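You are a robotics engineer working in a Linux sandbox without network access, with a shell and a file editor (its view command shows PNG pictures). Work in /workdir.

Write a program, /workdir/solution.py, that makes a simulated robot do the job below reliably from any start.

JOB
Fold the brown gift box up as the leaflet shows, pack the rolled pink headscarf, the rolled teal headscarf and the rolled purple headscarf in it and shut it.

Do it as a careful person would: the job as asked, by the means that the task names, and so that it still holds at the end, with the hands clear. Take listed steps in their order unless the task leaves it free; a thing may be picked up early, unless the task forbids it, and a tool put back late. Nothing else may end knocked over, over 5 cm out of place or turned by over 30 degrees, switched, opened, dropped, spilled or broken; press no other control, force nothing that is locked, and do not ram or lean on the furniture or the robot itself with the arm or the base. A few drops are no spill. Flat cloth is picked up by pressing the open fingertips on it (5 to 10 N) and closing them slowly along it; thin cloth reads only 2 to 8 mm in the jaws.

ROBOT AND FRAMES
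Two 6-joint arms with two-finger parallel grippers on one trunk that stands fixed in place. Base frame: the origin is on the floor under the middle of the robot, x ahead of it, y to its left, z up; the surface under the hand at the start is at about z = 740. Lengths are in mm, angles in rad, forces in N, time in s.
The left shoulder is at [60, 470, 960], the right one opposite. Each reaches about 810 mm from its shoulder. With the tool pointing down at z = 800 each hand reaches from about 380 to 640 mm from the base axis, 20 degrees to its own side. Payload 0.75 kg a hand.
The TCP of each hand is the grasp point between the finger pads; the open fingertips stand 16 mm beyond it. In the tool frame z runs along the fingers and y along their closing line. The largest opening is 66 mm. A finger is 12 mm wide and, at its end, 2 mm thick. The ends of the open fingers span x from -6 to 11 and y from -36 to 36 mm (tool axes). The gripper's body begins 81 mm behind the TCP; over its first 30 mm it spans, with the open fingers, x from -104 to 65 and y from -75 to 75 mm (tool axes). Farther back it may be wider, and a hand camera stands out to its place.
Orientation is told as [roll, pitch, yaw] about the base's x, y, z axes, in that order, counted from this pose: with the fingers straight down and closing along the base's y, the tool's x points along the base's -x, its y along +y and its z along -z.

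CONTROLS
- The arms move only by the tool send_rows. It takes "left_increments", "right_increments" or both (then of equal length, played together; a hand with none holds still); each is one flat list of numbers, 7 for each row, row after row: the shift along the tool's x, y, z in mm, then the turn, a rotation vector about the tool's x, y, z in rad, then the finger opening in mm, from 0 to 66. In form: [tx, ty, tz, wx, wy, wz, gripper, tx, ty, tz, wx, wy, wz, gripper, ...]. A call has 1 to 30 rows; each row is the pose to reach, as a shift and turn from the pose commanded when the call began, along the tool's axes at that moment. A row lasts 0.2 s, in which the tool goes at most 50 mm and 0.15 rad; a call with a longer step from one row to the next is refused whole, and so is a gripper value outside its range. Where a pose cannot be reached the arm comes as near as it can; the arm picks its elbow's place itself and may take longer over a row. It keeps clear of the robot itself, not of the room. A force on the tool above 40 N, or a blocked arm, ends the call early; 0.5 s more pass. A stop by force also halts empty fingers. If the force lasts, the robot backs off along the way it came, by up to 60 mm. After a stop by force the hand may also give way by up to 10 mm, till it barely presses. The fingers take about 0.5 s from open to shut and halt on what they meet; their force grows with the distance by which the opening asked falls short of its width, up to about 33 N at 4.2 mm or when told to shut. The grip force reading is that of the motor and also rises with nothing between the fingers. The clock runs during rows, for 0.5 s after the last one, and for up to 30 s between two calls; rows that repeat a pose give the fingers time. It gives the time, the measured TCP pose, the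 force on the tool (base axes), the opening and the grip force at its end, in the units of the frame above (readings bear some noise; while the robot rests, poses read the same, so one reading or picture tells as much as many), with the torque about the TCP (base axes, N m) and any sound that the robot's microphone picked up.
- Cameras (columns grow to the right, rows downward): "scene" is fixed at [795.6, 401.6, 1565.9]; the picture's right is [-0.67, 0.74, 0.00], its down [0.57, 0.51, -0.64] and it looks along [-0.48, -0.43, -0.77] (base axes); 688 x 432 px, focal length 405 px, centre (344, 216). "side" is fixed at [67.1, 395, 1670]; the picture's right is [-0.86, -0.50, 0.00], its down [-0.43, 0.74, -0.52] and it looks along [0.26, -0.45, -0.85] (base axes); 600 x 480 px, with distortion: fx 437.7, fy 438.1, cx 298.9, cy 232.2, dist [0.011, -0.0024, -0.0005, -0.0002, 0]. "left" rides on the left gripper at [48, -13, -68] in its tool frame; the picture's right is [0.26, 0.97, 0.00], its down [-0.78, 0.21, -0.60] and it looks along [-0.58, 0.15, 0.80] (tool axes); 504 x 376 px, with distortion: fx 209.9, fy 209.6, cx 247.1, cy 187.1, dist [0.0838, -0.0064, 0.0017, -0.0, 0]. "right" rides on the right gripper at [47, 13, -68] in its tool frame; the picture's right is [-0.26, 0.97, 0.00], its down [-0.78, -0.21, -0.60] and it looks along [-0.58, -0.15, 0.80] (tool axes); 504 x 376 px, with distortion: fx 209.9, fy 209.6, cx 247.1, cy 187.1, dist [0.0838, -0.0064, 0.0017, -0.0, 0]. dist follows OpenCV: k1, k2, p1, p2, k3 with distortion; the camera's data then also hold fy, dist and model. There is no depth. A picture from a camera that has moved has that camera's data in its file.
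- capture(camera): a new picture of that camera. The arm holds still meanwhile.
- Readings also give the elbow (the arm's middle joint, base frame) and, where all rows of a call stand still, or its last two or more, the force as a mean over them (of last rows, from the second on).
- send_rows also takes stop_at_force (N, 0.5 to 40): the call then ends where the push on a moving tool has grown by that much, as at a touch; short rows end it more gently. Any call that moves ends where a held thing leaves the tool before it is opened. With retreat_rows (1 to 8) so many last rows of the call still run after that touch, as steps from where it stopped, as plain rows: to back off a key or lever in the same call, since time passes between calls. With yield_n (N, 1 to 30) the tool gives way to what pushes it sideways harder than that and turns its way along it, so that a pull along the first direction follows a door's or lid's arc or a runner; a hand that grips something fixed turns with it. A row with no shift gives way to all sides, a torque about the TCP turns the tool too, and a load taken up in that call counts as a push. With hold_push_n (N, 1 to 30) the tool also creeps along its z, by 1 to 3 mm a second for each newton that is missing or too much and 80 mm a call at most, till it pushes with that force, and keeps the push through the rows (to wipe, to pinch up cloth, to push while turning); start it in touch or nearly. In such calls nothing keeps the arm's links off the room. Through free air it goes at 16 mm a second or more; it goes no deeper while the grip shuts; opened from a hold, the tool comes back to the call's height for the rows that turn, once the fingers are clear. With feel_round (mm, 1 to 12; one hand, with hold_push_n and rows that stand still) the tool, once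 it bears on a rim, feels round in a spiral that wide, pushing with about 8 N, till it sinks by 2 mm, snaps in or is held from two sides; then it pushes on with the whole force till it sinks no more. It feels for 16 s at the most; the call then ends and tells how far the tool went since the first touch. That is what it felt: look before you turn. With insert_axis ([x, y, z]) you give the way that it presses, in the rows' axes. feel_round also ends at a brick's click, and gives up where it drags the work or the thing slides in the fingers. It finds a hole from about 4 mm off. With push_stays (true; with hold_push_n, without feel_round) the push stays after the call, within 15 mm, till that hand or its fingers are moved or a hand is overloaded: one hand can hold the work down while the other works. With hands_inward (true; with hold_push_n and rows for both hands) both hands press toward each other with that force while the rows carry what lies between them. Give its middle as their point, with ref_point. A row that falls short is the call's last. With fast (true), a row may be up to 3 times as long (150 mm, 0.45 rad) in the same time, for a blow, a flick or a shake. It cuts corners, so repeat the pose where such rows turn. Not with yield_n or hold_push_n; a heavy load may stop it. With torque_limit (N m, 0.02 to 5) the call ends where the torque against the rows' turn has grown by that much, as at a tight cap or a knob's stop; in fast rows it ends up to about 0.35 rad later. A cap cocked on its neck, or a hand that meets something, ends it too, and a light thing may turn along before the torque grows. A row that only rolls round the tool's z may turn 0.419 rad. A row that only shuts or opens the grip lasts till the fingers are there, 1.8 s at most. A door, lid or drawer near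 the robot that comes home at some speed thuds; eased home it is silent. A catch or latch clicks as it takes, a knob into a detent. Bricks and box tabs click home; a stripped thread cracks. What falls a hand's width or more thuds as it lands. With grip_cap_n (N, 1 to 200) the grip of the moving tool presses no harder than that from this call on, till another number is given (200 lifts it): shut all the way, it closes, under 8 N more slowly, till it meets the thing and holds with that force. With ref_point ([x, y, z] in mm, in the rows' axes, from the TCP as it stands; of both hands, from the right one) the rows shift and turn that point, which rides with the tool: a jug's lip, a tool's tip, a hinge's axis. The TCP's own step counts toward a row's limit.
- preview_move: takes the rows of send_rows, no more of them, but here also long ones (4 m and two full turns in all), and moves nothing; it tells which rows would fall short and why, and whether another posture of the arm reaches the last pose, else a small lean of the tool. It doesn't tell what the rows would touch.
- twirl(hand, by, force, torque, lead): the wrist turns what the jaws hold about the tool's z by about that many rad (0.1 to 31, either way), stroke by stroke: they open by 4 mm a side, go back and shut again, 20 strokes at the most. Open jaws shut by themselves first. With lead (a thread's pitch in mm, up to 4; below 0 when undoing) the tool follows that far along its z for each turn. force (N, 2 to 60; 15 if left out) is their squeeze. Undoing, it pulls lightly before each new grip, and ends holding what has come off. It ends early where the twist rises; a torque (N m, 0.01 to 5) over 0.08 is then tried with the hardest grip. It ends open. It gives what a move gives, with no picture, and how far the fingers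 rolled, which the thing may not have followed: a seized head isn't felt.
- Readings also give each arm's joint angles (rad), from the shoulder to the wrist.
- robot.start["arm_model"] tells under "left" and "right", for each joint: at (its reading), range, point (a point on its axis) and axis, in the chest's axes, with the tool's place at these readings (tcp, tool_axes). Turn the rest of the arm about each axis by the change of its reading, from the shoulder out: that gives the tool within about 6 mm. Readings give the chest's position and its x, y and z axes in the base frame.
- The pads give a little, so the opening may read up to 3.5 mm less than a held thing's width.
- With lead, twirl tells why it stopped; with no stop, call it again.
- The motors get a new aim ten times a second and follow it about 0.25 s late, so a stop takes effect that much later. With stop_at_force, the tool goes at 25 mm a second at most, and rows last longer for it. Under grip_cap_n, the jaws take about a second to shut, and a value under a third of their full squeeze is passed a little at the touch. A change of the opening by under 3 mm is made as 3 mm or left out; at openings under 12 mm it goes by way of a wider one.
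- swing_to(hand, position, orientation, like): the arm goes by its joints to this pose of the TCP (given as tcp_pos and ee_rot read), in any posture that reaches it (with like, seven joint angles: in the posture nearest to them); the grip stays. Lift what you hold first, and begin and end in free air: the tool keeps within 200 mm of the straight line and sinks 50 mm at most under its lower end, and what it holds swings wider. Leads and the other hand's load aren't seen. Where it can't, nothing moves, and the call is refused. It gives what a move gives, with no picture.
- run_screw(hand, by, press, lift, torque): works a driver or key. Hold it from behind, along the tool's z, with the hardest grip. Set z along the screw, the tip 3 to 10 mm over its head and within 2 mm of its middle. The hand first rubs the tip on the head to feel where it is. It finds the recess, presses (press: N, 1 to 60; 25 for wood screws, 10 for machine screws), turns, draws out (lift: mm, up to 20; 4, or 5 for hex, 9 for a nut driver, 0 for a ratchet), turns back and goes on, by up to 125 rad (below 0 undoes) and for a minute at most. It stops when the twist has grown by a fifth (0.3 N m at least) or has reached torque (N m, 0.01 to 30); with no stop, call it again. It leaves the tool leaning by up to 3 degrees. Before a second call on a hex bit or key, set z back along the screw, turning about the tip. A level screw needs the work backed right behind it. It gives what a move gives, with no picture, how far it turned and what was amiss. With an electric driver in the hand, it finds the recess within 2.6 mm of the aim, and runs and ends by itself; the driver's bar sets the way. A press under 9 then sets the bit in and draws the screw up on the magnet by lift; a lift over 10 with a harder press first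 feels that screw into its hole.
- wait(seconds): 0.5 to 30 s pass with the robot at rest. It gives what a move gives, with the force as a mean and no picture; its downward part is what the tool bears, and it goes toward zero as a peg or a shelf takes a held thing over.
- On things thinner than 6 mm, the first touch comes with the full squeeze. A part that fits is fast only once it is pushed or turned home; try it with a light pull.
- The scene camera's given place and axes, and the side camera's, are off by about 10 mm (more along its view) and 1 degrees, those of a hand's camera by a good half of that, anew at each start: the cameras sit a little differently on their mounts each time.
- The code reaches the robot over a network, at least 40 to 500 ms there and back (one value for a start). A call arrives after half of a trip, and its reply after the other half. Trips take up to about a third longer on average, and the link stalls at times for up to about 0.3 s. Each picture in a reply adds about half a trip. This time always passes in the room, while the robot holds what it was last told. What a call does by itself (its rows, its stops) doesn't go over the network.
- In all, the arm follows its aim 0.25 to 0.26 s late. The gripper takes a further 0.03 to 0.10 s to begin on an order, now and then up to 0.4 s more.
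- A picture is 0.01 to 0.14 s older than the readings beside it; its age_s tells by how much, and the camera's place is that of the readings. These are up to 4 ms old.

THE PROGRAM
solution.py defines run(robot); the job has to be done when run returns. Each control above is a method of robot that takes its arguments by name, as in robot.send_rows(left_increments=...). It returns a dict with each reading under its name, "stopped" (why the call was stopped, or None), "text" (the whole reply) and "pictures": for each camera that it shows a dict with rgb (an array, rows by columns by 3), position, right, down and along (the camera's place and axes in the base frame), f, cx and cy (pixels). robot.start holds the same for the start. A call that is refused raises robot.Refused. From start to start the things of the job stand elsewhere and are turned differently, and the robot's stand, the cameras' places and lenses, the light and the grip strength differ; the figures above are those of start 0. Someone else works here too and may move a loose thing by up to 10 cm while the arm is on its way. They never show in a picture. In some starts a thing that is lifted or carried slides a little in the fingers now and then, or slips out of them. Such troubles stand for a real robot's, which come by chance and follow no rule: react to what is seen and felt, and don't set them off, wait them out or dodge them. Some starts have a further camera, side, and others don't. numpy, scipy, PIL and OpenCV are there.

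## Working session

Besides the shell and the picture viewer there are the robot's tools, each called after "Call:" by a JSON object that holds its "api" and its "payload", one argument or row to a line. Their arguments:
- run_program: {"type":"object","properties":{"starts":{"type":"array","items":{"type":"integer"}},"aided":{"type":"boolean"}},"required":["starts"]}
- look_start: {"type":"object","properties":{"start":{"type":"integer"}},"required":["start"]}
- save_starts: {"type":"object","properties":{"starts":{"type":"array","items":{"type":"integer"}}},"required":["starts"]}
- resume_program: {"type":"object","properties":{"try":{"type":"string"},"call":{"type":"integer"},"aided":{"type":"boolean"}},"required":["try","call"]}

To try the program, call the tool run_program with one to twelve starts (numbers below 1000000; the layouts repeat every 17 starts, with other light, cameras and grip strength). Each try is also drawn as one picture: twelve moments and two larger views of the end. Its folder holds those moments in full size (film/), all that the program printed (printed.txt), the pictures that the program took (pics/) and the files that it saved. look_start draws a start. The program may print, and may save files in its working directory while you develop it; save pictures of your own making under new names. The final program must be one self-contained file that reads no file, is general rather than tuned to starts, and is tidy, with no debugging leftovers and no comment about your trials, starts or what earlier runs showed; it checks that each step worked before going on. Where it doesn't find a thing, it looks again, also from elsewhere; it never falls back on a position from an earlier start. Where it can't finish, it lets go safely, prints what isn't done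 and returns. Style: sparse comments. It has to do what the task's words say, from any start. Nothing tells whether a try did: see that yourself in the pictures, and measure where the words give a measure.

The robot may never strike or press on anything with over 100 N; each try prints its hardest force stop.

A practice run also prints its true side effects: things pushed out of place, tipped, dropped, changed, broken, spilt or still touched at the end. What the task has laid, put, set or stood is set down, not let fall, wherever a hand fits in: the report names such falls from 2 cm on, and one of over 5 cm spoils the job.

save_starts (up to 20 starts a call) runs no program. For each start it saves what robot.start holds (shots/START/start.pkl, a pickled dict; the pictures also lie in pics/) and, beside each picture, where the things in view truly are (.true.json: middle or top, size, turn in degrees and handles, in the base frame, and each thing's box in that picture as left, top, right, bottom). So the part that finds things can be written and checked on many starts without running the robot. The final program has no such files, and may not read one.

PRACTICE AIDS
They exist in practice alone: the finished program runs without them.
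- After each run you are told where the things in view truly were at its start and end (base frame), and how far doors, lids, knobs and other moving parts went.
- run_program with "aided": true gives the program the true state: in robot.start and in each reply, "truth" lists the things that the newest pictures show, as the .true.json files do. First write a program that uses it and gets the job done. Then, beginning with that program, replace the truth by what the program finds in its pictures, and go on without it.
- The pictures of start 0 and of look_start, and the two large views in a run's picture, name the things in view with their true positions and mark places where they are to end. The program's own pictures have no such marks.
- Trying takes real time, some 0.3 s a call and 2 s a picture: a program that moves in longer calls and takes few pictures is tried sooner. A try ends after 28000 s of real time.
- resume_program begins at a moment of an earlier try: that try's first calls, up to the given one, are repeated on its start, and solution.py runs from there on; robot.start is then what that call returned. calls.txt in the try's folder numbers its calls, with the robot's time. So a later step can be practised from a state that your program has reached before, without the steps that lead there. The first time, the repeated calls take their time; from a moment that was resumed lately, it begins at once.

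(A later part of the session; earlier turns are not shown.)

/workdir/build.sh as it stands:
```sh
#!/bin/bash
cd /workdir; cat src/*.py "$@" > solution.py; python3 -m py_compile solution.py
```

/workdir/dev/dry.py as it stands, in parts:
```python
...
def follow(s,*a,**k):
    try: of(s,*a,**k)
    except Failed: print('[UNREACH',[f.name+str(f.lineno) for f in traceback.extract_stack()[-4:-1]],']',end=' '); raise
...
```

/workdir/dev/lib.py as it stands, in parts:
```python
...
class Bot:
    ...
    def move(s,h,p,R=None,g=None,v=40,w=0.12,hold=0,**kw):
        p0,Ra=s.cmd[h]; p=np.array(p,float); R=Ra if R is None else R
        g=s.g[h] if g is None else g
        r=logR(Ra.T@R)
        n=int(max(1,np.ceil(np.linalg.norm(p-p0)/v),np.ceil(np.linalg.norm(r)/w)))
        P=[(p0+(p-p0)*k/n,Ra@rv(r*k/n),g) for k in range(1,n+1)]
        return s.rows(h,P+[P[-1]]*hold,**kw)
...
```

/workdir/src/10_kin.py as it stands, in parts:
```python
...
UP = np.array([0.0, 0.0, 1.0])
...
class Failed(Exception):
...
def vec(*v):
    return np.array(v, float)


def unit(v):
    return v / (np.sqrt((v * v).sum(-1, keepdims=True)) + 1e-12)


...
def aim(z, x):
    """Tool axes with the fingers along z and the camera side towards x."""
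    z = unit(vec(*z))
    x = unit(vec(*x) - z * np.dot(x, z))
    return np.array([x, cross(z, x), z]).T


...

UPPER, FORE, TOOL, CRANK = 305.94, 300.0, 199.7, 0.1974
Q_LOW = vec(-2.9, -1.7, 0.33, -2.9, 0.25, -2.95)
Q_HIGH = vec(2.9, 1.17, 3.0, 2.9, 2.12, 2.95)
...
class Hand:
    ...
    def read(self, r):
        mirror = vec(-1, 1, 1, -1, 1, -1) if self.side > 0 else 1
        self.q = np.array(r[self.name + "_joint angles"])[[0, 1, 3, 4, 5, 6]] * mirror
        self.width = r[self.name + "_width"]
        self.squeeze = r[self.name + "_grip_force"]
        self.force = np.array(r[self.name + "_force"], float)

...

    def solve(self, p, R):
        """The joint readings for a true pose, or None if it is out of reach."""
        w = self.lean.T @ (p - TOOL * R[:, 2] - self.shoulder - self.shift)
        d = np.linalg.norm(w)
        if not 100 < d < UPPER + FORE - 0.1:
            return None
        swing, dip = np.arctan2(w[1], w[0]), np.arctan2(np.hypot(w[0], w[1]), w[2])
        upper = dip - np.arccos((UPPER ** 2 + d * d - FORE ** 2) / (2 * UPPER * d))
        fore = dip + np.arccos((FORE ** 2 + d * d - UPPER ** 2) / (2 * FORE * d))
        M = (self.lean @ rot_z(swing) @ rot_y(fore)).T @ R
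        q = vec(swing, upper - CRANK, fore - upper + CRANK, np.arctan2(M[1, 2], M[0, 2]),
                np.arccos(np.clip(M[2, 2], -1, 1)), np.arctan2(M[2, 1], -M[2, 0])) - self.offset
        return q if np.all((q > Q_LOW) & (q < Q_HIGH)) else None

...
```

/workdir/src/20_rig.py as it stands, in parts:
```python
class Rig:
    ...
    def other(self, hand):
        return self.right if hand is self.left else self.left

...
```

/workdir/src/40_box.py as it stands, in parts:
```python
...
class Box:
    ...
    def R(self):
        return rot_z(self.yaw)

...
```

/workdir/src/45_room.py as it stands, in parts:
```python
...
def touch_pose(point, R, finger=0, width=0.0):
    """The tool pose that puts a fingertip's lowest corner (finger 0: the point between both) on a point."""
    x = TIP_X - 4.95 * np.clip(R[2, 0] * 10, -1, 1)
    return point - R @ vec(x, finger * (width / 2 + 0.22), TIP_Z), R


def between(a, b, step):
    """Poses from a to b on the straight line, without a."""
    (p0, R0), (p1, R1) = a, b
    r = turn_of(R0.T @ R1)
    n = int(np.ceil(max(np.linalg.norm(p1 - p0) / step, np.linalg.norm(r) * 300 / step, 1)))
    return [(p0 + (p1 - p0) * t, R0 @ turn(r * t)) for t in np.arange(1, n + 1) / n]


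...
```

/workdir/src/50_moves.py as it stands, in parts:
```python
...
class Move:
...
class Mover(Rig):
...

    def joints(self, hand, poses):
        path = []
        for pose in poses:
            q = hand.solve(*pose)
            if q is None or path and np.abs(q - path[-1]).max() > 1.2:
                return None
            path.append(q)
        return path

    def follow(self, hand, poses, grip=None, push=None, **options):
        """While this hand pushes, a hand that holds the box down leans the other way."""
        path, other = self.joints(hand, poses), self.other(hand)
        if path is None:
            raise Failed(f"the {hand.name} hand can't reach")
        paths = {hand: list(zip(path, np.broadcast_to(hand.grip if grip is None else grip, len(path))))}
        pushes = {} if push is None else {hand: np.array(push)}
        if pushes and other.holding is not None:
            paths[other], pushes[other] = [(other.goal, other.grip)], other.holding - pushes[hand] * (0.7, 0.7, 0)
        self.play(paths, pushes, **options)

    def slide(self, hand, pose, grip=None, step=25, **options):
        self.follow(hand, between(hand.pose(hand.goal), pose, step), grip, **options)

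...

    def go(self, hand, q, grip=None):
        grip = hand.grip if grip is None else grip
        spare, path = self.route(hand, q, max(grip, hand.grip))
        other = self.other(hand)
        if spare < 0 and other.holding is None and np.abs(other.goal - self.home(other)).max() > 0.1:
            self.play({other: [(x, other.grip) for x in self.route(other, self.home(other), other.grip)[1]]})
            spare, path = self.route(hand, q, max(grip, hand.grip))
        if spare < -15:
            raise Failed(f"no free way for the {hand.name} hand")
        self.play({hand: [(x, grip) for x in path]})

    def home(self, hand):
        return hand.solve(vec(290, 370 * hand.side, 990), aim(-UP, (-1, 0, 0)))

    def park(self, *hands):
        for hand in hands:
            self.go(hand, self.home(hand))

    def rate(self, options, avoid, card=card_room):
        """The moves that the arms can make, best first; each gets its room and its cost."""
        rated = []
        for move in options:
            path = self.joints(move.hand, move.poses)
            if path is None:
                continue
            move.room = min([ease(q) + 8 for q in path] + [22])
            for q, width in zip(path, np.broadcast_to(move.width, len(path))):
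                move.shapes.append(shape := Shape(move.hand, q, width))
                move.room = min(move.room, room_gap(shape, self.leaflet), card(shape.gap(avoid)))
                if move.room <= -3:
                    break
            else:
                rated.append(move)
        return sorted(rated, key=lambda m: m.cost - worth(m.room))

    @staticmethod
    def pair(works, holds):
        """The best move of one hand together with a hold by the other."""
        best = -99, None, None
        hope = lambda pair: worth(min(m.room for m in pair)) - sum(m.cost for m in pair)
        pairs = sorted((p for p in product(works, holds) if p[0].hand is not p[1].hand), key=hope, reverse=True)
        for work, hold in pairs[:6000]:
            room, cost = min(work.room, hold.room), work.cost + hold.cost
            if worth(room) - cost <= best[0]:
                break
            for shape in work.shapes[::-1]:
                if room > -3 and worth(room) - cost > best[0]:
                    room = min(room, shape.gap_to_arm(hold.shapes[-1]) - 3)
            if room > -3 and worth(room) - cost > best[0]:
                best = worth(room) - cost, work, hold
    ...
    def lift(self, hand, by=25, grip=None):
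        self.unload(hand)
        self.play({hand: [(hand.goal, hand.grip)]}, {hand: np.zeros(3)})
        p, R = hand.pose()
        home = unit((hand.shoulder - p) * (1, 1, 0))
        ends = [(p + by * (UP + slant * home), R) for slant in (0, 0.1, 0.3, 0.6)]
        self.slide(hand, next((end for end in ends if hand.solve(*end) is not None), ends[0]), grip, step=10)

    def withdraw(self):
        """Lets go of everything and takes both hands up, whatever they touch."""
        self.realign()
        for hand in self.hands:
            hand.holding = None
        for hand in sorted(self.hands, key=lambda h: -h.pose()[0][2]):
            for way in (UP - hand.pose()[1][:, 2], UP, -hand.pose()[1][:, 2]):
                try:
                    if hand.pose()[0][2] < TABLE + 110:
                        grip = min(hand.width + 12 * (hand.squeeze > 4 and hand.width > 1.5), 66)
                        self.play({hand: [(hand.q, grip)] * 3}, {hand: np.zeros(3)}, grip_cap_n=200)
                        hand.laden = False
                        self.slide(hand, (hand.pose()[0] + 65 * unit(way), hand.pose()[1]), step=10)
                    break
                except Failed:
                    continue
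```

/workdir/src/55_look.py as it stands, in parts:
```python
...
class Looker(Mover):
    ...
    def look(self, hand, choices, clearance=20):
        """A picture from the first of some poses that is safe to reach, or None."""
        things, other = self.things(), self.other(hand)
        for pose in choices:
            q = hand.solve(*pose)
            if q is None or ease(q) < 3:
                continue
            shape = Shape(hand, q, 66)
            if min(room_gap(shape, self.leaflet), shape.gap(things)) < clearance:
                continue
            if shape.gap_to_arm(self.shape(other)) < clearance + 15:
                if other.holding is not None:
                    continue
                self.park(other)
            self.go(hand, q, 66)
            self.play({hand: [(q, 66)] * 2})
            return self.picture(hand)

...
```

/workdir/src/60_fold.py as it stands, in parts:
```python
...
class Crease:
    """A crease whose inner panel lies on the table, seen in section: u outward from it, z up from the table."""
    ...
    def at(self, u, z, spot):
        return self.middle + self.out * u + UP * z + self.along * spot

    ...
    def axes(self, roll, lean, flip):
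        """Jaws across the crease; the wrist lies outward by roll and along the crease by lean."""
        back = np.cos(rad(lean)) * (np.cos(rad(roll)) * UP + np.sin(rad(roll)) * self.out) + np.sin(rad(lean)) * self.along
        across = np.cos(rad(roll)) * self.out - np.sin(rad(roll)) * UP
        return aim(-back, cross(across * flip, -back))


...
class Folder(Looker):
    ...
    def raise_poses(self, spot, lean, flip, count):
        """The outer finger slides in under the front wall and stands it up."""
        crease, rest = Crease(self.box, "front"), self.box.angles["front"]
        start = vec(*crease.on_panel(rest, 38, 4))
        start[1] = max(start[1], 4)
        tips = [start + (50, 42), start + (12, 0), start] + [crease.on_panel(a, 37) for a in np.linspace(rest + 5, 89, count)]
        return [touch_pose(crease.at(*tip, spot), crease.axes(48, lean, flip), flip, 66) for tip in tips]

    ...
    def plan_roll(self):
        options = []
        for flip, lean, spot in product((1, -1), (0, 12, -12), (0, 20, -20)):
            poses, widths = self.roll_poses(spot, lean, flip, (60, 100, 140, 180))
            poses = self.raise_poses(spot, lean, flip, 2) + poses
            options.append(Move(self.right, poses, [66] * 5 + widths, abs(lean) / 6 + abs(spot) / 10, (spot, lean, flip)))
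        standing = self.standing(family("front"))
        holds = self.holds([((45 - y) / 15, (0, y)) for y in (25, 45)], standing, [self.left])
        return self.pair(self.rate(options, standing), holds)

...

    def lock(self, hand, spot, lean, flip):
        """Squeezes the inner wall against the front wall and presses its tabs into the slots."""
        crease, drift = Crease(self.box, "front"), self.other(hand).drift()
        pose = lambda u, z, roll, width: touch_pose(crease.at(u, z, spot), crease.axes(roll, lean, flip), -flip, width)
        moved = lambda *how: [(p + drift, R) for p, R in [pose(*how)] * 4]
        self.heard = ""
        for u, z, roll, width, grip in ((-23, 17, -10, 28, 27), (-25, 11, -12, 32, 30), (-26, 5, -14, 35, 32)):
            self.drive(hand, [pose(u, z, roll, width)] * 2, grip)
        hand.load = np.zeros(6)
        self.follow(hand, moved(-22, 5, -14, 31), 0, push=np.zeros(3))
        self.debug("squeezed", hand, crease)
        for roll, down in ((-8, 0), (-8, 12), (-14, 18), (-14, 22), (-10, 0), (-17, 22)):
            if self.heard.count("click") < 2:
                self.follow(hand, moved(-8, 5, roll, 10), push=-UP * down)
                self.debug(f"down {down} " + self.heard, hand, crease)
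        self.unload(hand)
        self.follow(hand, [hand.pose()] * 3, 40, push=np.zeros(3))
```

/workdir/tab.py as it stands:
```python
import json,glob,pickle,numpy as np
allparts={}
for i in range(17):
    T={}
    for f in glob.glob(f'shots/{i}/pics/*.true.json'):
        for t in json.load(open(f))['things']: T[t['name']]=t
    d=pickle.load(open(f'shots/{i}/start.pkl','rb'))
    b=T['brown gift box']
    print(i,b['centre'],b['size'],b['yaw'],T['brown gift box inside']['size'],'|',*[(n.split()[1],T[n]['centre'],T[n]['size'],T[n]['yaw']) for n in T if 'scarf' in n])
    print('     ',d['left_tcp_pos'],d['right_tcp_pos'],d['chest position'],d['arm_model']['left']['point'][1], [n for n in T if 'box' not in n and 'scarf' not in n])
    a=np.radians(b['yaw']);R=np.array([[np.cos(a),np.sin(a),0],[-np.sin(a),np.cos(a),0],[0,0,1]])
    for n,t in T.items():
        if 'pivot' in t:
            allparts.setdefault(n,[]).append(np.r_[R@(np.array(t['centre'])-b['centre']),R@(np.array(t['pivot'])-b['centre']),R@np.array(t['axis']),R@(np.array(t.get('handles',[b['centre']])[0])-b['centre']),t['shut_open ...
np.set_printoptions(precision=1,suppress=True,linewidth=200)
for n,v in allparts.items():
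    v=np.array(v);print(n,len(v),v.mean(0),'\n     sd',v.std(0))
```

```bash
cd /workdir && cat dev/dbg.py dev/dry.py dev/exp.py dev/data.py dev/mont.py; python3 tab.py
```

```text
import pickle
np.set_printoptions(precision=1, suppress=True, linewidth=170)
NAMES = {'left side': 'side-', 'right side': 'side+', 'left front ear': 'front ear-', 'right front ear': 'front ear+', 'left back ear': 'back ear-',
         'right back ear': 'back ear+', 'front wall': 'front', 'wall top': 'top', 'inner wall': 'inner', 'back wall': 'back', 'lid': 'lid', 'lid flap': 'flap',
         'left lid wing': 'wing-', 'right lid wing': 'wing+', '': 'base'}
def true_things(r):
    return {NAMES.get(t['name'].replace('brown gift box', '').strip(), t['name']): t for t in r.get('truth', [])}
def truth(rig, cams=('scene',), tag='', only=None):
    T = {}
    for c in cams:
        T |= true_things(rig.robot.capture(camera=c))
    b = T.get('base', {})
    print('  T', tag, b.get('centre'), b.get('yaw'), b.get('tilt'), {k: t['now'] for k, t in T.items() if abs(t.get('now', 0)) > .4 and (not only or k in only)})
    return T
def _trouble(self, reply):
    print('  TROUBLE', [l[:150] for l in reply['text'].split('\n') if not l.startswith(('left_', 'right_', 'time', 'chest', 'truth')) and 'joints allow' not in l])
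Rig.trouble = _trouble
def save_state(rig, name, **more):
    pickle.dump(([h.__dict__ for h in rig.hands], more), open(name, 'wb'))
def load_state(rig, name):
    hs, more = pickle.load(open(name, 'rb'))
    for h, d in zip(rig.hands, hs): h.__dict__.update(d)
    return more
def jmove(rig, h, q, g=None, **kw):
    n = int(np.ceil(max(abs(q - h.goal).max() / .1, 2)))
    return rig.play({h: [(h.goal + (q - h.goal) * (k + 1) / n, h.grip if g is None else g) for k in range(n)]}, **kw)
def lpath(h, p, R, g=None, v=30):
    p0, R0 = h.pose(h.goal); r = turn_of(R0.T @ R)
    n = int(np.ceil(max(np.linalg.norm(p - p0) / v, np.linalg.norm(r) / (v / 300), 1)))
    P = [(h.solve(p0 + (p - p0) * (k + 1) / n, R0 @ turn(r * (k + 1) / n)), h.grip if g is None else g) for k in range(n)]
    assert all(q is not None for q, _ in P), 'unreachable'
    return P
def dev_calibrate(rig):
    b = true_things(rig.robot.start)['base']; box = Box(*b['centre'][:2], rad(b['yaw'])); views = []
    for h in rig.hands:
        o = rig.other(h)
        jmove(rig, o, o.solve(vec(280, o.side * 420, 1000), aim((0, 0, -1), (-1, 0, 0))))
        for dy, yaw, tilt, z in ((60, -1.7, .1, 900), (0, -.6, .3, 880), (40, .4, -.1, 920), (-30, 1.4, .35, 870), (60, 2.2, .1, 900)):
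            x = rot_z(h.side * -1.0 + yaw * h.side) @ vec(-1, 0, 0)
            R = aim(-UP + x * tilt + vec(0, -h.side * .25, 0), x)
            look = R @ vec(-.3, 0, .95); p = box.at(0, 50 + h.side * dy, 0) + look * (z + 70 - TABLE) / look[2] - R @ h.eye
            q = h.solve(p, R)
            if q is None: print('no', h.name, yaw); continue
            jmove(rig, h, q, 66); views.append(rig.picture(h))
        fit_eye(h, [v for v in views if v.hand is h])
    box2, good, mis = calibrate(rig.hands, views, box)
    print('calib', mis, box2.x - box.x, box2.y - box.y, np.degrees(box2.yaw - box.yaw))
    for h in rig.hands: print(h.offset * 1e3, h.shift, h.sag * 1e3)
    return box2
def true_box(T):
    ang = {k: t['now'] for k, t in T.items() if 'now' in t}
    b = T['base']; return ang, b
def dev_locate(job, cams=('scene',)):
    T = {}
    for c in cams: T |= true_things(job.robot.capture(camera=c))
    job.box.angles.update({k: t['now'] for k, t in T.items() if 'now' in t})
    names = [k for k in T if k in PANELS and k != 'base' and PANELS[k][0] == 'base'] 
    def err(x):
        b = Box(*x, job.box.angles); e = []
        if 'base' in T: e += [b.x - T['base']['centre'][0], b.y - T['base']['centre'][1], np.degrees(b.yaw) - T['base']['yaw']]
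        for k in T:
            if k in ('side+', 'side-', 'front', 'back'): e += list(b.at(*PANELS[k][1], 0)[:2] - T[k]['pivot'][:2])
        return e + [(x[0] - job.box.x) * 1e-3, (x[1] - job.box.y) * 1e-3, x[2] - job.box.yaw]
    x = least_squares(err, [job.box.x, job.box.y, job.box.yaw]).x + job.gauge
    job.box.x, job.box.y, job.box.yaw = x
    return T
def _debug(job, tag, hand=None, crease=None, cams=None):
    s = tag
    if hand:
        p, R = hand.pose()
        if crease:
            tips = [touch_pose(p * 0, R, f, hand.width)[0] for f in (1, -1)]
            s += ' tips ' + str(np.array(sorted([((p - t - crease.middle) @ crease.out, (p - t)[2] - TABLE) for t in tips])).ravel())
        s += f' w{hand.width:.1f}/{hand.grip:.0f} g{hand.squeeze:.0f} F{hand.force}'
        o = job.other(hand)
        if o.holding is not None: s += f' d{o.drift()[:2]} H{o.force}'
    T = {}
    for c in cams or ((hand.name,) if hand else ('scene',)): T |= true_things(job.robot.capture(camera=c))
    b = T.get('base', {}); last = job.__dict__.setdefault('last', {})
    now = {k: t['now'] for k, t in T.items() if 'now' in t and abs(t['now'] - last.get(k, 0)) > .9}; last.update(now)
    print(s, b.get('centre'), b.get('yaw'), b.get('tilt') or '', now)
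Mover.debug = _debug
def save_job(job, name='state.pkl'):
    save_state(job, name, box=vars(job.box), gauge=job.gauge, last=job.__dict__.get('last', {}), leaflet=job.leaflet and (*job.leaflet.foot[:2], np.arctan2(job.leaflet.R[1, 0], job.leaflet.R[0, 0])))
def load_job(job, name):
    m = load_state(job, name); job.box = Box(**m['box']); job.gauge = m['gauge']; job.last = m['last']
    job.leaflet = m['leaflet'] and Leaflet(*m['leaflet'])
    for h in job.hands: h.holding = None
def dev_start(job):
    b = true_things(job.robot.start)['base']; job.box = dev_calibrate(job); job.gauge = np.zeros(3)
    mine = job.box.copy(); dev_locate(job); job.gauge = vec(mine.x - job.box.x, mine.y - job.box.y, mine.yaw - job.box.yaw); job.box = mine
    job.park(job.right, job.left)
_rate = Mover.rate

Mover.locate = lambda job: dev_locate(job, ('scene', 'right', 'left'))

class Counted:
    def __init__(s, robot, n): s.__dict__.update(r=robot, n=n, start=robot.start, Refused=robot.Refused)
    def __getattr__(s, name):
        def call(**k): s.n += 1; return getattr(s.r, name)(**k)
        return call
def _pack(o):
    if isinstance(o, dict): return {k: _pack(v) for k, v in o.items()}
    if isinstance(o, (list, tuple)): return type(o)(_pack(v) for v in o)
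    if type(o).__name__ in globals() and hasattr(o, '__dict__'): return {'__class__': type(o).__name__, 'd': _pack(o.__dict__)}
    return o
def _unpack(o):
    if isinstance(o, dict) and '__class__' in o:
        x = object.__new__(globals()[o['__class__']]); x.__dict__.update(_unpack(o['d'])); return x
    if isinstance(o, dict): return {k: _unpack(v) for k, v in o.items()}
    if isinstance(o, (list, tuple)): return type(o)(_unpack(v) for v in o)
    return o
def mark(job, name):
    job.robot.wait(seconds=.5)
    d = {k: v for k, v in job.__dict__.items() if k not in ('robot', 'left', 'right', 'views')}
    if not DRY: pickle.dump((job.robot.n, _pack(d)), open(name + '.pkl', 'wb'))
    print('MARK', name, job.robot.n)
DRY = False
def begin(robot, name=None, cls=None):
    job = (cls or Folder)(Counted(robot, 0))
    if name and name.endswith('cal.pkl'): load_job(job, '/workdir/runs/' + name); job.robot.n = 25
    elif name:
        job.robot.n, d = pickle.load(open('/workdir/runs/' + name, 'rb')); job.__dict__.update(_unpack(d)); job.left, job.right = job.hands; [h.read(robot.start) for h in job.hands if not DRY]; [setattr(h, 'squeeze', 0) for h in job.hands]
    return job

_note = Rig.note
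def _lognote(self, reply):
    _note(self, reply)
    if not DRY:
        with open('log.txt', 'a') as f:
            f.write(f"{getattr(self.robot, 'n', 0)} t{reply['time']:.0f} " + ' | '.join(f"{h.name[0]} tip{h.tip()} m{self.miss(h):.1f} F{h.force} w{h.width:.1f} g{h.squeeze:.0f} q5={h.q[4]:.2f}" for h in self.hands) + f" {reply['stopped'] or ''}\n")
    return reply
Rig.note = _lognote

def dump_views(views): return [dict(rgb=v.rgb, focal=v.focal, centre=v.centre, dist=v.dist, p=v.p, R=v.R, grey=v.grey, hand=v.hand and v.hand.name, q=getattr(v, 'q', None), width=getattr(v, 'width', None)) for v in views]
def dev_survey(job):
    job.survey(); T = true_things(job.robot.start); b = T['base']
    job.gauge = vec(job.box.x - b['centre'][0], job.box.y - b['centre'][1], job.box.yaw - rad(b['yaw']))
    o = f'gauge {job.gauge * (1, 1, 57.3)}'
    for n, c in job.scarves.items():
        t = T.get(f'rolled {n} headscarf')
        o += f' {n[:2]} ' + (str(np.r_[c.middle[:2] - job.gauge[:2] - t['centre'][:2], wrap(np.degrees(c.yaw) - t['yaw'], 180)]) if c and t else str(c))
    l = job.leaflet
    print(o, l and f'leaf {l.foot[:2]} {np.degrees(np.arctan2(l.R[1, 0], l.R[0, 0])):.0f}')
    pickle.dump((dump_views(job.views), T, vars(job.box)), open('survey.pkl', 'wb'))
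import sys; sys.path.insert(0,'/workdir/dev')
from data import *
import solution as S, multiprocessing as mp, traceback, io, contextlib
LEAF={0:(646,44,-12),1:(647,-26,-15),2:(707,15,18),3:(743,-24,-2),4:(680,14,13),5:(672,120,13),6:(553,94,4),7:(635,90,-19),8:(636,-150,-15),9:(500,-25,5),10:(590,218,-5),11:(535,60,11),12:(496,-16,-3),13:(629,-53,4),14:(536,-121,18),15:(670,-73,-3),16:(681,-60,-9)}
class Fake:
    class Refused(Exception): pass
    def __init__(s,d): s.start=d; s.r=dict(d,stopped=None,text='',truth=[]); s.n=0
    def __getattr__(s,n):
        def f(**k): s.n+=1; return s.r
        return f
def note(self,reply):
    for h in self.hands: h.q=h.aimed+h.sag-BAND*h.way-h.load; h.width=max(h.grip,40*h.laden); h.force=np.zeros(3)
    return reply
Rig.note=note; Mover.press=lambda s,h,f: f; Mover.debug=lambda *a,**k: None; Rig.realign=lambda s: None
Hand.drift=lambda s: np.zeros(3)
of=Mover.follow
def follow(s,*a,**k):
    try: of(s,*a,**k)
    except Failed: print('[UNREACH',[f.name+str(f.lineno) for f in traceback.extract_stack()[-4:-1]],']',end=' '); raise
Mover.follow=follow
Looker.picture=lambda s,c: s
def locate(s,name):
    n=len(s.box_views(name))
    if n<2: print(f'[{name}: {n} views]',end=' ')
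Looker.locate=locate
def one(k):
    d,T,_=shot(k); job=Job(Fake(d)); b=T['brown gift box']; job.box=Box(*b['centre'][:2],rad(b['yaw'])); l=LEAF[k%17]; job.leaflet=Leaflet(l[0],l[1],rad(l[2]))
    job.scarves={n:Scarf(*T[f'rolled {n} headscarf']['centre'][:2],rad(T[f'rolled {n} headscarf']['yaw'])) for n in HUES}
    job.table=(PLAN[...,0]>job.things()[:-1,0].min()-20)&(abs(PLAN[...,1])<600)
    S.find_scarf=lambda v,n: job.scarves[n] and Scarf(**vars(job.scarves[n]))
    out=io.StringIO(); t=time.time()
    od,oc=job.drag,job.carry
    job.drag=lambda tr,av:(print(f'>{tr[-1].x:.0f},{tr[-1].y:.0f},{tr[-1].yaw*57.3:.0f}',end=' '),od(tr,av))
    def carry(n,tg):
        s,a,b=job.plan_carry(n,tg); print(f'{n[:2]}{a.hand.name[0].upper()}{a.how[:2]}{s:.0f}@{b.how.x:.0f},{b.how.y:.0f}'.replace(' ',''),end=' '); oc(n,tg)
    job.carry=carry
    with contextlib.redirect_stdout(out):
        try:
            job.park(*job.hands)
            for st in job.steps():
                if st.plan:
                    a=st.act; st.act=lambda a=a,st=st:(print(f'{st.plan()[0]:.0f}',end=' '),a())
                job.work(st)
        except Exception as e: print('FAIL',st.title,e, '' if isinstance(e,Failed) else traceback.format_exc()[-700:])
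    return f'{k:2}: {out.getvalue()} {job.robot.n}c {time.time()-t:.0f}s'
if __name__=='__main__':
    with mp.Pool() as P:
        for o in P.imap(one,[int(a) for a in sys.argv[1:]] or range(17)): print(o,flush=True)
def run(robot):
    job = begin(robot, None, Closer)
    dev_survey(job); mark(job, 'surveyed')
    if abs(job.box.x - 420) < 15 and abs(job.box.y) < 15:
        L, Rt = job.hands; out = []
        for z, tz in ((930, 990),):
            q = L.solve(*look_pose(L, vec(380, -130, tz), vec(0, -1, -0.15), UP, 300)); job.go(L, q, 66)
            for yaw in (0, 90, 180, 270):
                q = Rt.solve(vec(380, -130, 900), aim(-UP, rot_z(rad(yaw + 20))[:, 0] if yaw == 0 else rot_z(rad(yaw))[:, 0]))
                if q is None: print('no', yaw); continue
                jmove(job, Rt, q, 66 if yaw < 180 else 20); out.append((dump_views([job.picture(L)])[0], Rt.pose(), Rt.width))
        pickle.dump(out, open('body.pkl', 'wb'))
import os; os.environ['OMP_NUM_THREADS']='1'; os.environ['OPENBLAS_NUM_THREADS']='1'
import sys, pickle, json, glob, time, numpy as np
sys.path.insert(0,'/workdir'); from solution import *
np.set_printoptions(precision=1, suppress=True, linewidth=170)
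def shot(s):
    d = pickle.load(open(f'/workdir/shots/{s}/start.pkl','rb')); T = {}
    for f in glob.glob(f'/workdir/shots/{s}/pics/*.true.json'):
        for t in json.load(open(f))['things']: T[t['name']] = t
    hands = {n: Hand(n, d) for n in ('left','right')}
    views = {k: View(v, hands.get(k)) for k, v in d['pictures'].items()}
    return d, T, views
def starts(): return sorted(int(s) for s in os.listdir('/workdir/shots'))
def load_views(ds):
    out=[]
    for d in ds:
        v=View(dict(rgb=d['rgb'],f=d['focal'][0],fy=d['focal'][1],cx=d['centre'][0],cy=d['centre'][1],dist=d['dist'],position=d['p'],right=d['R'][:,0],down=d['R'][:,1],along=d['R'][:,2]),None,d['grey'])
        v.hand=d['hand']; v.q=d['q']; v.width=d['width']; out.append(v)
    return out
def poly(im,v,P,col=(255,0,0),closed=True):
    P=np.array(P,float); Q=np.vstack([np.linspace(a,b,12) for a,b in zip(P,np.roll(P,-1,0) if closed else P[1:])])
    ok=(Q-v.p)@v.R[:,2]>20; uv=v.project(Q)*im.shape[1]/v.rgb.shape[1]+(im.shape[1]/v.rgb.shape[1]-1)/2
    for a,b,o in zip(uv,uv[1:],ok[1:]&ok[:-1]):
        if o and abs(a).max()<3000 and abs(b).max()<3000: cv2.line(im,tuple((a*16).astype(int)),tuple((b*16).astype(int)),col,1,cv2.LINE_AA,4)
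def draw_leaf(im,v,l,col=(255,0,0)):
    up=vec(np.sin(l.LEAN),0,np.cos(l.LEAN)); poly(im,v,np.array([(0,-210,0),(0,210,0),up*323+(0,210,0),up*323+(0,-210,0)])@l.R.T+l.foot,col)
def sheet(ims,cols,scale=1.,name='/tmp/m.png'):
    h=int(376*scale); w=int(504*scale); M=np.zeros((h*((len(ims)+cols-1)//cols),w*cols,3),np.uint8)
    for i,im in enumerate(ims): M[i//cols*h:i//cols*h+h,i%cols*w:i%cols*w+w]=cv2.resize(im,(w,h),interpolation=cv2.INTER_AREA)
    cv2.imwrite(name,M[...,::-1])
import sys,glob
from PIL import Image,ImageDraw
# mont.py cols scale files...
c=int(sys.argv[1]);s=float(sys.argv[2]);fs=sys.argv[3:]
ims=[Image.open(f).convert('RGB') for f in fs]
w=int(max(i.size[0] for i in ims)*s);h=int(max(i.size[1] for i in ims)*s)
M=Image.new('RGB',(w*c,h*((len(ims)+c-1)//c)))
for j,(im,f) in enumerate(zip(ims,fs)):
    im=im.resize((int(im.size[0]*s),int(im.size[1]*s)),Image.LANCZOS)
    ImageDraw.Draw(im).text((3,3),f.split('/')[-1][:-4],fill=(255,255,0))
    M.paste(im,((j%c)*w,(j//c)*h))
M.save('/tmp/m.png')
0 [334.0, -100.0, 741.0] [193.0, 143.0, 3.0] -28.0 [166.0, 106.0] | ('pink', [261.0, 216.0, 752.0], [42.0, 100.0, 25.0], -75.0) ('teal', [259.0, -351.0, 752.0], [42.0, 100.0, 25.0], -34.0) ('purple', [251.0, -489.0, 752.0], [42.0, 100.0, 25.0], -32.0)
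      [283.6, -45.9, 940.2] [345.8, -420.3, 1010.0] [0.0, -0.0, 959.9] [60.0, 470.0, 0.0] []
1 [429.0, -18.0, 741.0] [193.0, 143.0, 3.0] 26.0 [166.0, 106.0] | ('pink', [577.0, 264.0, 752.0], [42.0, 100.0, 25.0], -117.0) ('teal', [471.0, -277.0, 752.0], [42.0, 100.0, 25.0], -117.0) ('purple', [470.0, -380.0, 752.0], [42.0, 100.0, 25.0], -72.0)
      [344.0, 80.4, 1023.3] [347.0, -231.9, 1010.7] [0.1, 0.0, 960.0] [60.0, 470.0, 0.0] []
2 [367.0, -38.0, 741.0] [193.0, 143.0, 3.0] 21.0 [166.0, 106.0] | ('pink', [448.0, 391.0, 752.0], [42.0, 100.0, 25.0], 31.0) ('teal', [455.0, -275.0, 752.0], [42.0, 100.0, 25.0], -55.0) ('purple', [302.0, -424.0, 752.0], [42.0, 100.0, 25.0], 71.0)
      [344.4, 78.6, 1020.9] [345.2, -235.7, 1068.0] [-0.2, 0.1, 960.0] [60.0, 470.0, 0.0] []
3 [420.0, -2.0, 741.0] [193.0, 143.0, 3.0] -22.0 [166.0, 106.0] | ('pink', [492.0, 395.0, 752.0], [42.0, 100.0, 25.0], -177.0) ('teal', [320.0, -252.0, 752.0], [42.0, 100.0, 25.0], -74.0) ('purple', [427.0, -358.0, 752.0], [42.0, 100.0, 25.0], -20.0)
      [276.0, 87.4, 1069.2] [305.6, -178.2, 1061.5] [-0.0, -0.2, 960.1] [60.0, 470.0, 0.0] []
4 [401.0, -42.0, 741.0] [193.0, 143.0, 3.0] 0.0 [166.0, 106.0] | ('pink', [529.0, 325.0, 752.0], [42.0, 100.0, 25.0], 117.0) ('teal', [333.0, -296.0, 752.0], [42.0, 100.0, 25.0], -114.0) ('purple', [509.0, -291.0, 752.0], [42.0, 100.0, 25.0], -111.0)
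      [279.4, 76.0, 1058.4] [345.6, -235.2, 1067.9] [-0.1, -0.1, 960.2] [60.0, 470.0, 0.0] []
5 [417.0, 102.0, 741.0] [193.0, 143.0, 3.0] -23.0 [166.0, 106.0] | ('pink', [274.0, 485.0, 752.0], [42.0, 100.0, 25.0], -68.0) ('teal', [419.0, -175.0, 752.0], [42.0, 100.0, 25.0], -46.0) ('purple', [298.0, -226.0, 752.0], [42.0, 100.0, 25.0], -46.0)
      [414.0, 294.2, 973.7] [338.9, -96.8, 993.3] [-0.1, -0.2, 959.8] [60.0, 470.0, 0.0] []
6 [347.0, -21.0, 741.0] [193.0, 143.0, 3.0] 36.0 [166.0, 106.0] | ('pink', [308.0, 334.0, 752.0], [42.0, 100.0, 25.0], -133.0) ('teal', [433.0, -248.0, 752.0], [42.0, 100.0, 25.0], -76.0) ('purple', [351.0, -356.0, 752.0], [42.0, 100.0, 25.0], -145.0)
      [285.6, 45.5, 1044.9] [380.6, -246.4, 972.8] [-0.0, -0.0, 960.1] [60.0, 470.0, 0.0] []
7 [351.0, 27.0, 741.0] [193.0, 143.0, 3.0] -31.0 [166.0, 106.0] | ('pink', [354.0, 343.0, 752.0], [42.0, 100.0, 25.0], -96.0) ('teal', [464.0, -186.0, 752.0], [42.0, 100.0, 25.0], 139.0) ('purple', [253.0, -278.0, 752.0], [42.0, 100.0, 25.0], 71.0)
      [383.1, 164.1, 974.9] [377.7, -176.3, 983.1] [-0.0, -0.0, 959.7] [60.0, 470.0, 0.0] []
8 [288.0, -111.0, 741.0] [193.0, 143.0, 3.0] -29.0 [166.0, 106.0] | ('pink', [334.0, 419.0, 752.0], [42.0, 100.0, 25.0], 166.0) ('teal', [235.0, -334.0, 752.0], [42.0, 100.0, 25.0], 39.0) ('purple', [270.0, -491.0, 752.0], [42.0, 100.0, 25.0], 50.0)
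      [352.8, 15.3, 1003.5] [367.5, -344.3, 990.9] [0.0, 0.0, 959.9] [60.0, 470.0, 0.0] []
9 [306.0, -66.0, 741.0] [193.0, 143.0, 3.0] -7.0 [166.0, 106.0] | ('pink', [235.0, 313.0, 752.0], [42.0, 100.0, 25.0], -174.0) ('teal', [362.0, -500.0, 752.0], [42.0, 100.0, 25.0], 115.0) ('purple', [225.0, -301.0, 752.0], [42.0, 100.0, 25.0], -6.0)
      [287.6, -17.1, 994.3] [385.6, -405.3, 1010.2] [0.0, -0.0, 960.0] [60.0, 470.0, 0.0] []
10 [331.0, 49.0, 741.0] [193.0, 143.0, 3.0] 14.0 [166.0, 106.0] | ('pink', [363.0, 502.0, 752.0], [42.0, 100.0, 25.0], 67.0) ('teal', [625.0, -135.0, 752.0], [42.0, 100.0, 25.0], 173.0) ('purple', [479.0, -248.0, 752.0], [42.0, 100.0, 25.0], 9.0)
      [364.4, 204.9, 1029.7] [336.1, -105.1, 1033.0] [0.0, -0.0, 959.8] [60.0, 470.0, 0.0] []
11 [353.0, -73.0, 741.0] [193.0, 143.0, 3.0] 16.0 [166.0, 106.0] | ('pink', [255.0, 379.0, 752.0], [42.0, 100.0, 25.0], -149.0) ('teal', [381.0, -370.0, 752.0], [42.0, 100.0, 25.0], -35.0) ('purple', [311.0, -492.0, 752.0], [42.0, 100.0, 25.0], -83.0)
      [288.7, 2.5, 1054.5] [302.9, -330.8, 1000.2] [0.1, -0.1, 960.0] [60.0, 470.0, 0.0] []
12 [310.0, 6.0, 741.0] [193.0, 143.0, 3.0] 4.0 [166.0, 106.0] | ('pink', [338.0, 391.0, 752.0], [42.0, 100.0, 25.0], 83.0) ('teal', [415.0, -241.0, 752.0], [42.0, 100.0, 25.0], -125.0) ('purple', [325.0, -401.0, 752.0], [42.0, 100.0, 25.0], 40.0)
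      [342.0, 87.2, 979.2] [353.9, -222.4, 1050.5] [0.1, 0.1, 960.0] [60.0, 470.0, 0.0] ['leaflet']
13 [267.0, -99.0, 741.0] [193.0, 143.0, 3.0] -49.0 [166.0, 106.0] | ('pink', [332.0, 211.0, 752.0], [42.0, 100.0, 25.0], -49.0) ('teal', [486.0, -410.0, 752.0], [42.0, 100.0, 25.0], 170.0) ('purple', [355.0, -387.0, 752.0], [42.0, 100.0, 25.0], -119.0)
      [288.1, -13.1, 984.8] [329.8, -433.2, 1052.1] [0.1, -0.1, 960.0] [60.0, 470.0, 0.0] []
14 [248.0, -14.0, 741.0] [193.0, 143.0, 3.0] -10.0 [166.0, 106.0] | ('pink', [344.0, 351.0, 752.0], [42.0, 100.0, 25.0], 117.0) ('teal', [341.0, -264.0, 752.0], [42.0, 100.0, 25.0], 95.0) ('purple', [259.0, -446.0, 752.0], [42.0, 100.0, 25.0], 130.0)
      [350.3, 42.0, 1002.7] [392.7, -307.9, 1015.6] [-0.1, 0.2, 960.1] [60.0, 470.0, 0.0] ['leaflet']
15 [388.0, -32.0, 741.0] [193.0, 143.0, 3.0] -6.0 [166.0, 106.0] | ('pink', [487.0, 393.0, 752.0], [42.0, 100.0, 25.0], -19.0) ('teal', [522.0, -273.0, 752.0], [42.0, 100.0, 25.0], -21.0) ('purple', [415.0, -414.0, 752.0], [42.0, 100.0, 25.0], -150.0)
      [347.3, 62.0, 1028.3] [406.7, -260.4, 970.7] [-0.0, 0.1, 960.0] [60.0, 470.0, 0.0] []
16 [422.0, -76.0, 741.0] [193.0, 143.0, 3.0] -13.0 [166.0, 106.0] | ('pink', [343.0, 285.0, 752.0], [42.0, 100.0, 25.0], 63.0) ('teal', [344.0, -321.0, 752.0], [42.0, 100.0, 25.0], 107.0) ('purple', [413.0, -450.0, 752.0], [42.0, 100.0, 25.0], -77.0)
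      [349.8, 50.3, 1012.6] [432.4, -401.9, 1072.0] [0.2, 0.1, 960.1] [60.0, 470.0, 0.0] []
brown gift box left side 14 [-120.6    0.2    0.   -96.2    0.2    0.     0.     1.     0.     0.     0.     0.    90.     0. ] 
     sd [0.4 0.8 0.  0.4 0.7 0.  0.  0.  0.  0.  0.  0.  0.  0. ]
brown gift box left back ear 16 [-120.1   95.3    0.  -121.    68.3    0.     1.    -0.     0.  -110.5  115.9    0.    90.     0. ] 
     sd [0.6 0.7 0.  0.5 0.8 0.  0.  0.  0.  0.6 0.7 0.  0.  0. ]
brown gift box back wall 17 [ 0.3 95.8  0.   0.2 71.7  0.   1.  -0.   0.   0.   0.   0.  90.   0. ] 
     sd [0.6 0.5 0.  0.5 0.5 0.  0.  0.  0.  0.  0.  0.  0.  0. ]
brown gift box left front ear 13 [-120.5  -97.2    0.  -121.3  -68.     0.    -1.     0.     0.  -110.9 -120.     0.    90.     0. ] 
     sd [0.7 0.8 0.  0.5 0.8 0.  0.  0.  0.  0.8 0.8 0.  0.  0. ]
brown gift box front wall 15 [ -0.  -95.6   0.   -0.  -71.7   0.   -1.    0.    0.    0.    0.    0.   90.    0. ] 
     sd [0.7 0.4 0.  0.5 0.5 0.  0.  0.  0.  0.  0.  0.  0.  0. ]
brown gift box wall top 14 [  -0.2 -123.1    0.    -0.2 -119.5    0.    -1.     0.     0.     0.     0.     0.    90.     0. ] 
     sd [0.5 0.3 0.  0.5 0.5 0.  0.  0.  0.  0.  0.  0.  0.  0. ]
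brown gift box inner wall 13 [  -0.  -150.     0.    -0.1 -126.3    0.    -1.     0.     0.    -0.2 -165.5    0.    90.     0. ] 
     sd [0.8 0.5 0.  0.7 0.4 0.  0.  0.  0.  0.9 0.5 0.  0.  0. ]
brown gift box left lid wing 15 [-109.6  189.5    0.   -91.7  186.6    0.     0.     1.     0.  -123.7  200.7    0.    90.     0. ] 
     sd [1.1 0.7 0.  1.  0.8 0.  0.  0.  0.  1.  0.9 0.  0.  0. ]
brown gift box lid 17 [  0.2 186.2   0.    0.4 119.7   0.    1.   -0.    0.    0.    0.    0.   90.    0. ] 
     sd [1.1 0.5 0.  0.7 0.5 0.  0.  0.  0.  0.  0.  0.  0.  0. ]
brown gift box right side 10 [120.8  -0.1   0.   96.6  -0.    0.   -0.   -1.    0.    0.    0.    0.   90.    0. ] 
     sd [0.2 0.7 0.  0.5 0.6 0.  0.  0.  0.  0.  0.  0.  0.  0. ]
brown gift box right back ear 13 [120.7  95.    0.  121.5  67.9   0.    1.   -0.    0.  116.5 115.6   0.   90.    0. ] 
     sd [0.6 0.8 0.  0.6 0.7 0.  0.  0.  0.  0.6 0.8 0.  0.  0. ]
brown gift box lid flap 9 [ -0.2 272.5   0.   -0.1 252.7   0.    1.    0.    0.   -0.3 284.8   0.   90.    0. ] 
     sd [1.1 0.3 0.  1.1 0.5 0.  0.  0.  0.  1.2 0.4 0.  0.  0. ]
brown gift box right lid wing 10 [110.2 189.3   0.   92.3 186.3   0.   -0.   -1.    0.  124.2 200.2   0.   90.    0. ] 
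     sd [0.9 0.7 0.  0.8 0.6 0.  0.  0.  0.  1.1 0.9 0.  0.  0. ]
brown gift box right front ear 9 [ 120.6  -97.4    0.   121.3  -68.3    0.    -1.     0.     0.   116.1 -120.3    0.    90.     0. ] 
     sd [0.4 0.6 0.  0.3 0.6 0.  0.  0.  0.  0.4 0.4 0.  0.  0. ]
```

```bash
cd /workdir && python3 - <<'E'
import re
def sub(f,a,b,n=1):
    s=open(f).read(); assert s.count(a)>=1,(f,a); open(f,'w').write(s.replace(a,b) if n==0 else s.replace(a,b,n))
sub('src/10_kin.py','''    def solve(self, p, R):
        """The joint readings for a true pose, or None if it is out of reach."""
        w = self.lean.T @ (p - TOOL * R[:, 2] - self.shoulder - self.shift)
        d = np.linalg.norm(w)
        if not 100 < d < UPPER + FORE - 0.1:
            return None
''','''    def solve(self, p, R, slack=0.0):
        """The joint readings for a true pose, or None if it is out of reach by more than slack."""
        w = self.lean.T @ (p - TOOL * R[:, 2] - self.shoulder - self.shift)
        if not 100 < np.linalg.norm(w) < REACH + slack:
            return None
        d = min(np.linalg.norm(w), REACH)
''')
sub('src/10_kin.py','''        return q if np.all((q > Q_LOW) & (q < Q_HIGH)) else None''','''        legal = np.clip(q, Q_LOW, Q_HIGH)
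        return legal if np.abs(legal - q).max() <= slack / 250 else None''')
sub('src/10_kin.py','UPPER, FORE, TOOL, CRANK = 305.94, 300.0, 199.7, 0.1974','UPPER, FORE, REACH, TOOL, CRANK = 305.94, 300.0, 604.3, 199.7, 0.1974')
sub('src/50_moves.py','''    def joints(self, hand, poses):
        path = []
        for pose in poses:
            q = hand.solve(*pose)''','''    def joints(self, hand, poses, slack=10):
        path = []
        for pose in poses:
            q = hand.solve(*pose, slack)''')
sub('src/50_moves.py','path = self.joints(move.hand, move.poses)','path = self.joints(move.hand, move.poses, 0)')
sub('src/50_moves.py','''        home = unit((hand.shoulder - p) * (1, 1, 0))
        ends = [(p + by * (UP + slant * home), R) for slant in (0, 0.1, 0.3, 0.6)]
        self.slide(hand, next((end for end in ends if hand.solve(*end) is not None), ends[0]), grip, step=10)
''','''        self.follow(hand, between((p, R), (p + by * UP, R), 10), grip, slack=40)
''')
sub('src/50_moves.py','''    def follow(self, hand, poses, grip=None, push=None, **options):''','''    def follow(self, hand, poses, grip=None, push=None, slack=10, **options):''')
sub('src/50_moves.py','path, other = self.joints(hand, poses), self.other(hand)','path, other = self.joints(hand, poses, slack), self.other(hand)')
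sub('src/50_moves.py','''hand.pose()[1]), step=10)
                    break''','''hand.pose()[1]), step=10, slack=25)
                    break''')
sub('src/50_moves.py','''    def go(self, hand, q, grip=None):
        grip = hand.grip if grip is None else grip
''','''    def go(self, hand, pose, grip=None):
        q, grip = hand.solve(*pose, 10), hand.grip if grip is None else grip
        if q is None:
            raise Failed(f"the {hand.name} hand can't reach")
''')
sub('src/50_moves.py','''    def home(self, hand):
        return hand.solve(vec(290, 370 * hand.side, 990), aim(-UP, (-1, 0, 0)))
''','''    @staticmethod
    def home_pose(hand):
        return vec(290, 370 * hand.side, 990), aim(-UP, (-1, 0, 0))

    def home(self, hand):
        return hand.solve(*self.home_pose(hand))
''')
sub('src/50_moves.py','self.go(hand, self.home(hand))','self.go(hand, self.home_pose(hand))')
sub('src/55_look.py','self.go(hand, q, 66)','self.go(hand, pose, 66)')
for f in ('50_moves','60_fold','70_lid','80_pack'):
    s=open(f'src/{f}.py').read()
    s2=re.sub(r'self\.go\(hand, hand\.solve\(\*((?:[^()]|\((?:[^()]|\([^()]*\))*\))*)\)',r'self.go(hand, \1',s)
    open(f'src/{f}.py','w').write(s2)
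sub('src/60_fold.py','''            poses = self.raise_poses(spot, lean, flip, 2) + poses
            options.append(Move(self.right, poses, [66] * 5 + widths, ''','''            poses = self.raise_poses(spot, lean, flip, 2) + poses + [self.lock_pose(spot, lean, flip, -26, 5, -14, 35)]
            options.append(Move(self.right, poses, [66] * 5 + widths + [35], ''')
sub('src/60_fold.py','''    def lock(self, hand, spot, lean, flip):
        """Squeezes the inner wall against the front wall and presses its tabs into the slots."""
        crease, drift = Crease(self.box, "front"), self.other(hand).drift()
        pose = lambda u, z, roll, width: touch_pose(crease.at(u, z, spot), crease.axes(roll, lean, flip), -flip, width)
''','''    def lock_pose(self, spot, lean, flip, u, z, roll, width):
        crease = Crease(self.box, "front")
        return touch_pose(crease.at(u, z, spot), crease.axes(roll, lean, flip), -flip, width)

    def lock(self, hand, spot, lean, flip):
        """Squeezes the inner wall against the front wall and presses its tabs into the slots."""
        crease, drift = Crease(self.box, "front"), self.other(hand).drift()
        pose = lambda *how: self.lock_pose(spot, lean, flip, *how)
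''')
E
grep -n "self.go(" src/*.py; ./build.sh; time python3 dev/dry.py
```

```text
src/50_moves.py:113:            self.go(hand, self.home_pose(hand))
src/50_moves.py:169:        self.go(hand, move.poses[0], move.width)
src/55_look.py:43:            self.go(hand, pose, 66)
src/60_fold.py:59:        self.go(hand, pose(rim + 7, 25), width)
src/60_fold.py:120:        self.go(hand, poses[0], widths[0])
src/60_fold.py:147:        self.go(hand, move.poses[0], 44)
src/60_fold.py:187:        self.go(hand, work.poses[0], 0)
src/60_fold.py:225:        self.go(hand, pose(98, 46), 66)
src/60_fold.py:258:        self.go(hand, poses[0], 66)
src/70_lid.py:41:        self.go(hand, raised(poses[0], 40), 30)
src/70_lid.py:57:        self.go(hand, start, widths[0])
src/80_pack.py:83:            self.go(hand, take.poses[0], 66)
src/80_pack.py:103:        self.go(hand, put.poses[0])
 0: 15 piL[0,0]10@390,360 >398,-25,0 11 6 6 5 6 0 5 11 >398,-65,0 8 13 12 piL[12,0]11@345,-60 teR[0,0]12@451,-60 puR[12,0]5@398,-60  596c 32s
 1: 9 15 >398,-25,0 6 6 5 6 teR[0,0]9@390,-500 0 5 11 >398,-65,0 8 13 piL[0,0]10@540,320 12 piL[12,0]11@345,-60 teR[0,0]13@451,-60 puR[0,0]7@398,-60  613c 31s
 2: 10 7 5 7 >398,-25,0 5 6 teR[0,0]10@450,-420 0 5 11 >398,-65,0 8 13 12 piL[-12,0]11@345,-60 teR[0,0]13@451,-60 puR[0,0]7@398,-60  603c 30s
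 3: 9 15 teR[0,0]9@300,-420 >398,-25,0 6 6 5 6 0 puR[0,0]13@420,-400 5 11 >398,-65,0 8 13 12 piL[-12,0]11@345,-60 teR[0,0]13@451,-60 puR[0,0]7@398,-60  614c 30s
 4: 6 11 4 6 5 6 teR[0,0]12@390,-400 puR[0,0]11@540,-340 0 5 10 7 piL[0,0]11@480,380 13 12 piL[0,0]13@348,-37 teR[0,0]13@454,-37 puR[0,0]7@401,-37  571c 27s
 5: teR[0,0]9@390,-400 puR[0,0]7@390,-500 >368,-25,0 7 >398,-25,0 11 6 6 5 6 0 5 11 >398,-65,0 8 13 12 piL[12,0]11@345,-60 teR[0,0]13@451,-60 puR[0,0]7@398,-60  639c 35s
 6: 14 9 piL[0,0]13@330,360 teR[0,0]9@390,-480 >398,-25,0 6 6 5 6 0 puR[0,0]8@510,-420 5 >386,-65,0 10 9 13 12 piL[-12,0]11@333,-60 teR[0,0]13@439,-60 puR[0,0]7@386,-60  628c 44s
 7: teR[0,0]9@390,-400 13 8 5 piL[0,0]13@360,380 >398,-25,0 6 5 6 0 puR[-12,0]6@390,-500 5 11 >398,-65,0 8 13 12 piL[-12,0]11@345,-60 teR[0,0]13@451,-60 puR[0,0]7@398,-60  625c 46s
 8: 15 teR[-36,0]6@360,-400 >398,-25,0 11 6 6 5 6 0 5 11 >398,-65,0 8 13 12 piL[-12,0]11@345,-60 teR[0,0]13@451,-60 puR[0,0]7@398,-60  599c 47s
 9: 14 puR[0,14]3@300,-400 >386,-85,12 10 >344,-65,0 6 5 >368,-45,8 5 4 >344,-85,8 1 puR[0,0]7@510,-440 3 13 >398,-65,4 7 13 11 piL[0,-7]7@345,-64 teR[0,0]13@451,-56 puR[0,0]7@398,-60  687c 113s
10: 14 puR[0,0]10@390,-400 >398,-25,0 11 6 6 5 6 0 5 11 >398,-65,0 8 13 12 piL[-12,0]11@345,-60 teR[24,14]6@451,-60 puR[0,0]7@398,-60  600c 47s
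11: 8 >392,-45,8 10 5 5 6 5 -0 teR[0,0]11@450,-420 3 >374,-85,4 9 >398,-65,0 8 13 12 piL[12,0]11@345,-60 teR[0,0]13@451,-60 puR[0,0]7@398,-60  628c 48s
12: 10 piL[0,0]12@390,480 >392,115,0 10 >356,55,-8 5 4 3 3 teR[0,0]9@450,-420 1 >380,35,4 5 [UNREACH ['<lambda>42', 'roll1467', 'lock1492'] ] rolling the front wall in: the right hand can't reach
5 [UNREACH ['<lambda>42', 'roll1467', 'lock1492'] ] rolling the front wall in: the right hand can't reach
5 [UNREACH ['<lambda>42', 'roll1467', 'lock1492'] ] rolling the front wall in: the right hand can't reach
5 [UNREACH ['<lambda>42', 'roll1467', 'lock1492'] ] rolling the front wall in: the right hand can't reach
5 [UNREACH ['<lambda>42', 'roll1467', 'lock1492'] ] rolling the front wall in: the right hand can't reach
FAIL rolling the front wall in five attempts failed 
 622c 48s
13: 15 piL[0,0]11@390,360 >398,-25,0 11 6 6 5 6 0 5 11 >398,-65,0 8 13 12 piL[12,0]11@345,-60 teR[0,0]13@451,-60 puR[0,0]7@398,-60  602c 40s
14: 8 >386,-25,12 10 >362,-25,4 5 piL[0,0]13@390,400 >356,15,8 5 3 4 teR[0,0]10@390,-420 -0 3 8 >338,-25,-16 7 12 9 piL[0,0]13@288,-6 teR[0,0]13@390,-35 puR[0,0]6@339,-20  669c 81s
15: 8 9 4 5 3 6 1 3 9 6 12 teR[0,0]11@510,-320 10 piL[0,0]13@336,-21 teR[0,0]13@441,-33 puR[0,0]7@389,-27  543c 32s
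16: 9 14 piL[0,0]12@390,360 >398,-25,0 6 6 5 6 teR[0,0]7@540,-340 0 5 11 >398,-65,0 8 13 12 piL[12,0]11@345,-60 teR[0,0]13@451,-60 puR[0,0]7@398,-60  612c 37s
real	6m27.684s
user	12m15.273s
sys	0m0.387s
```

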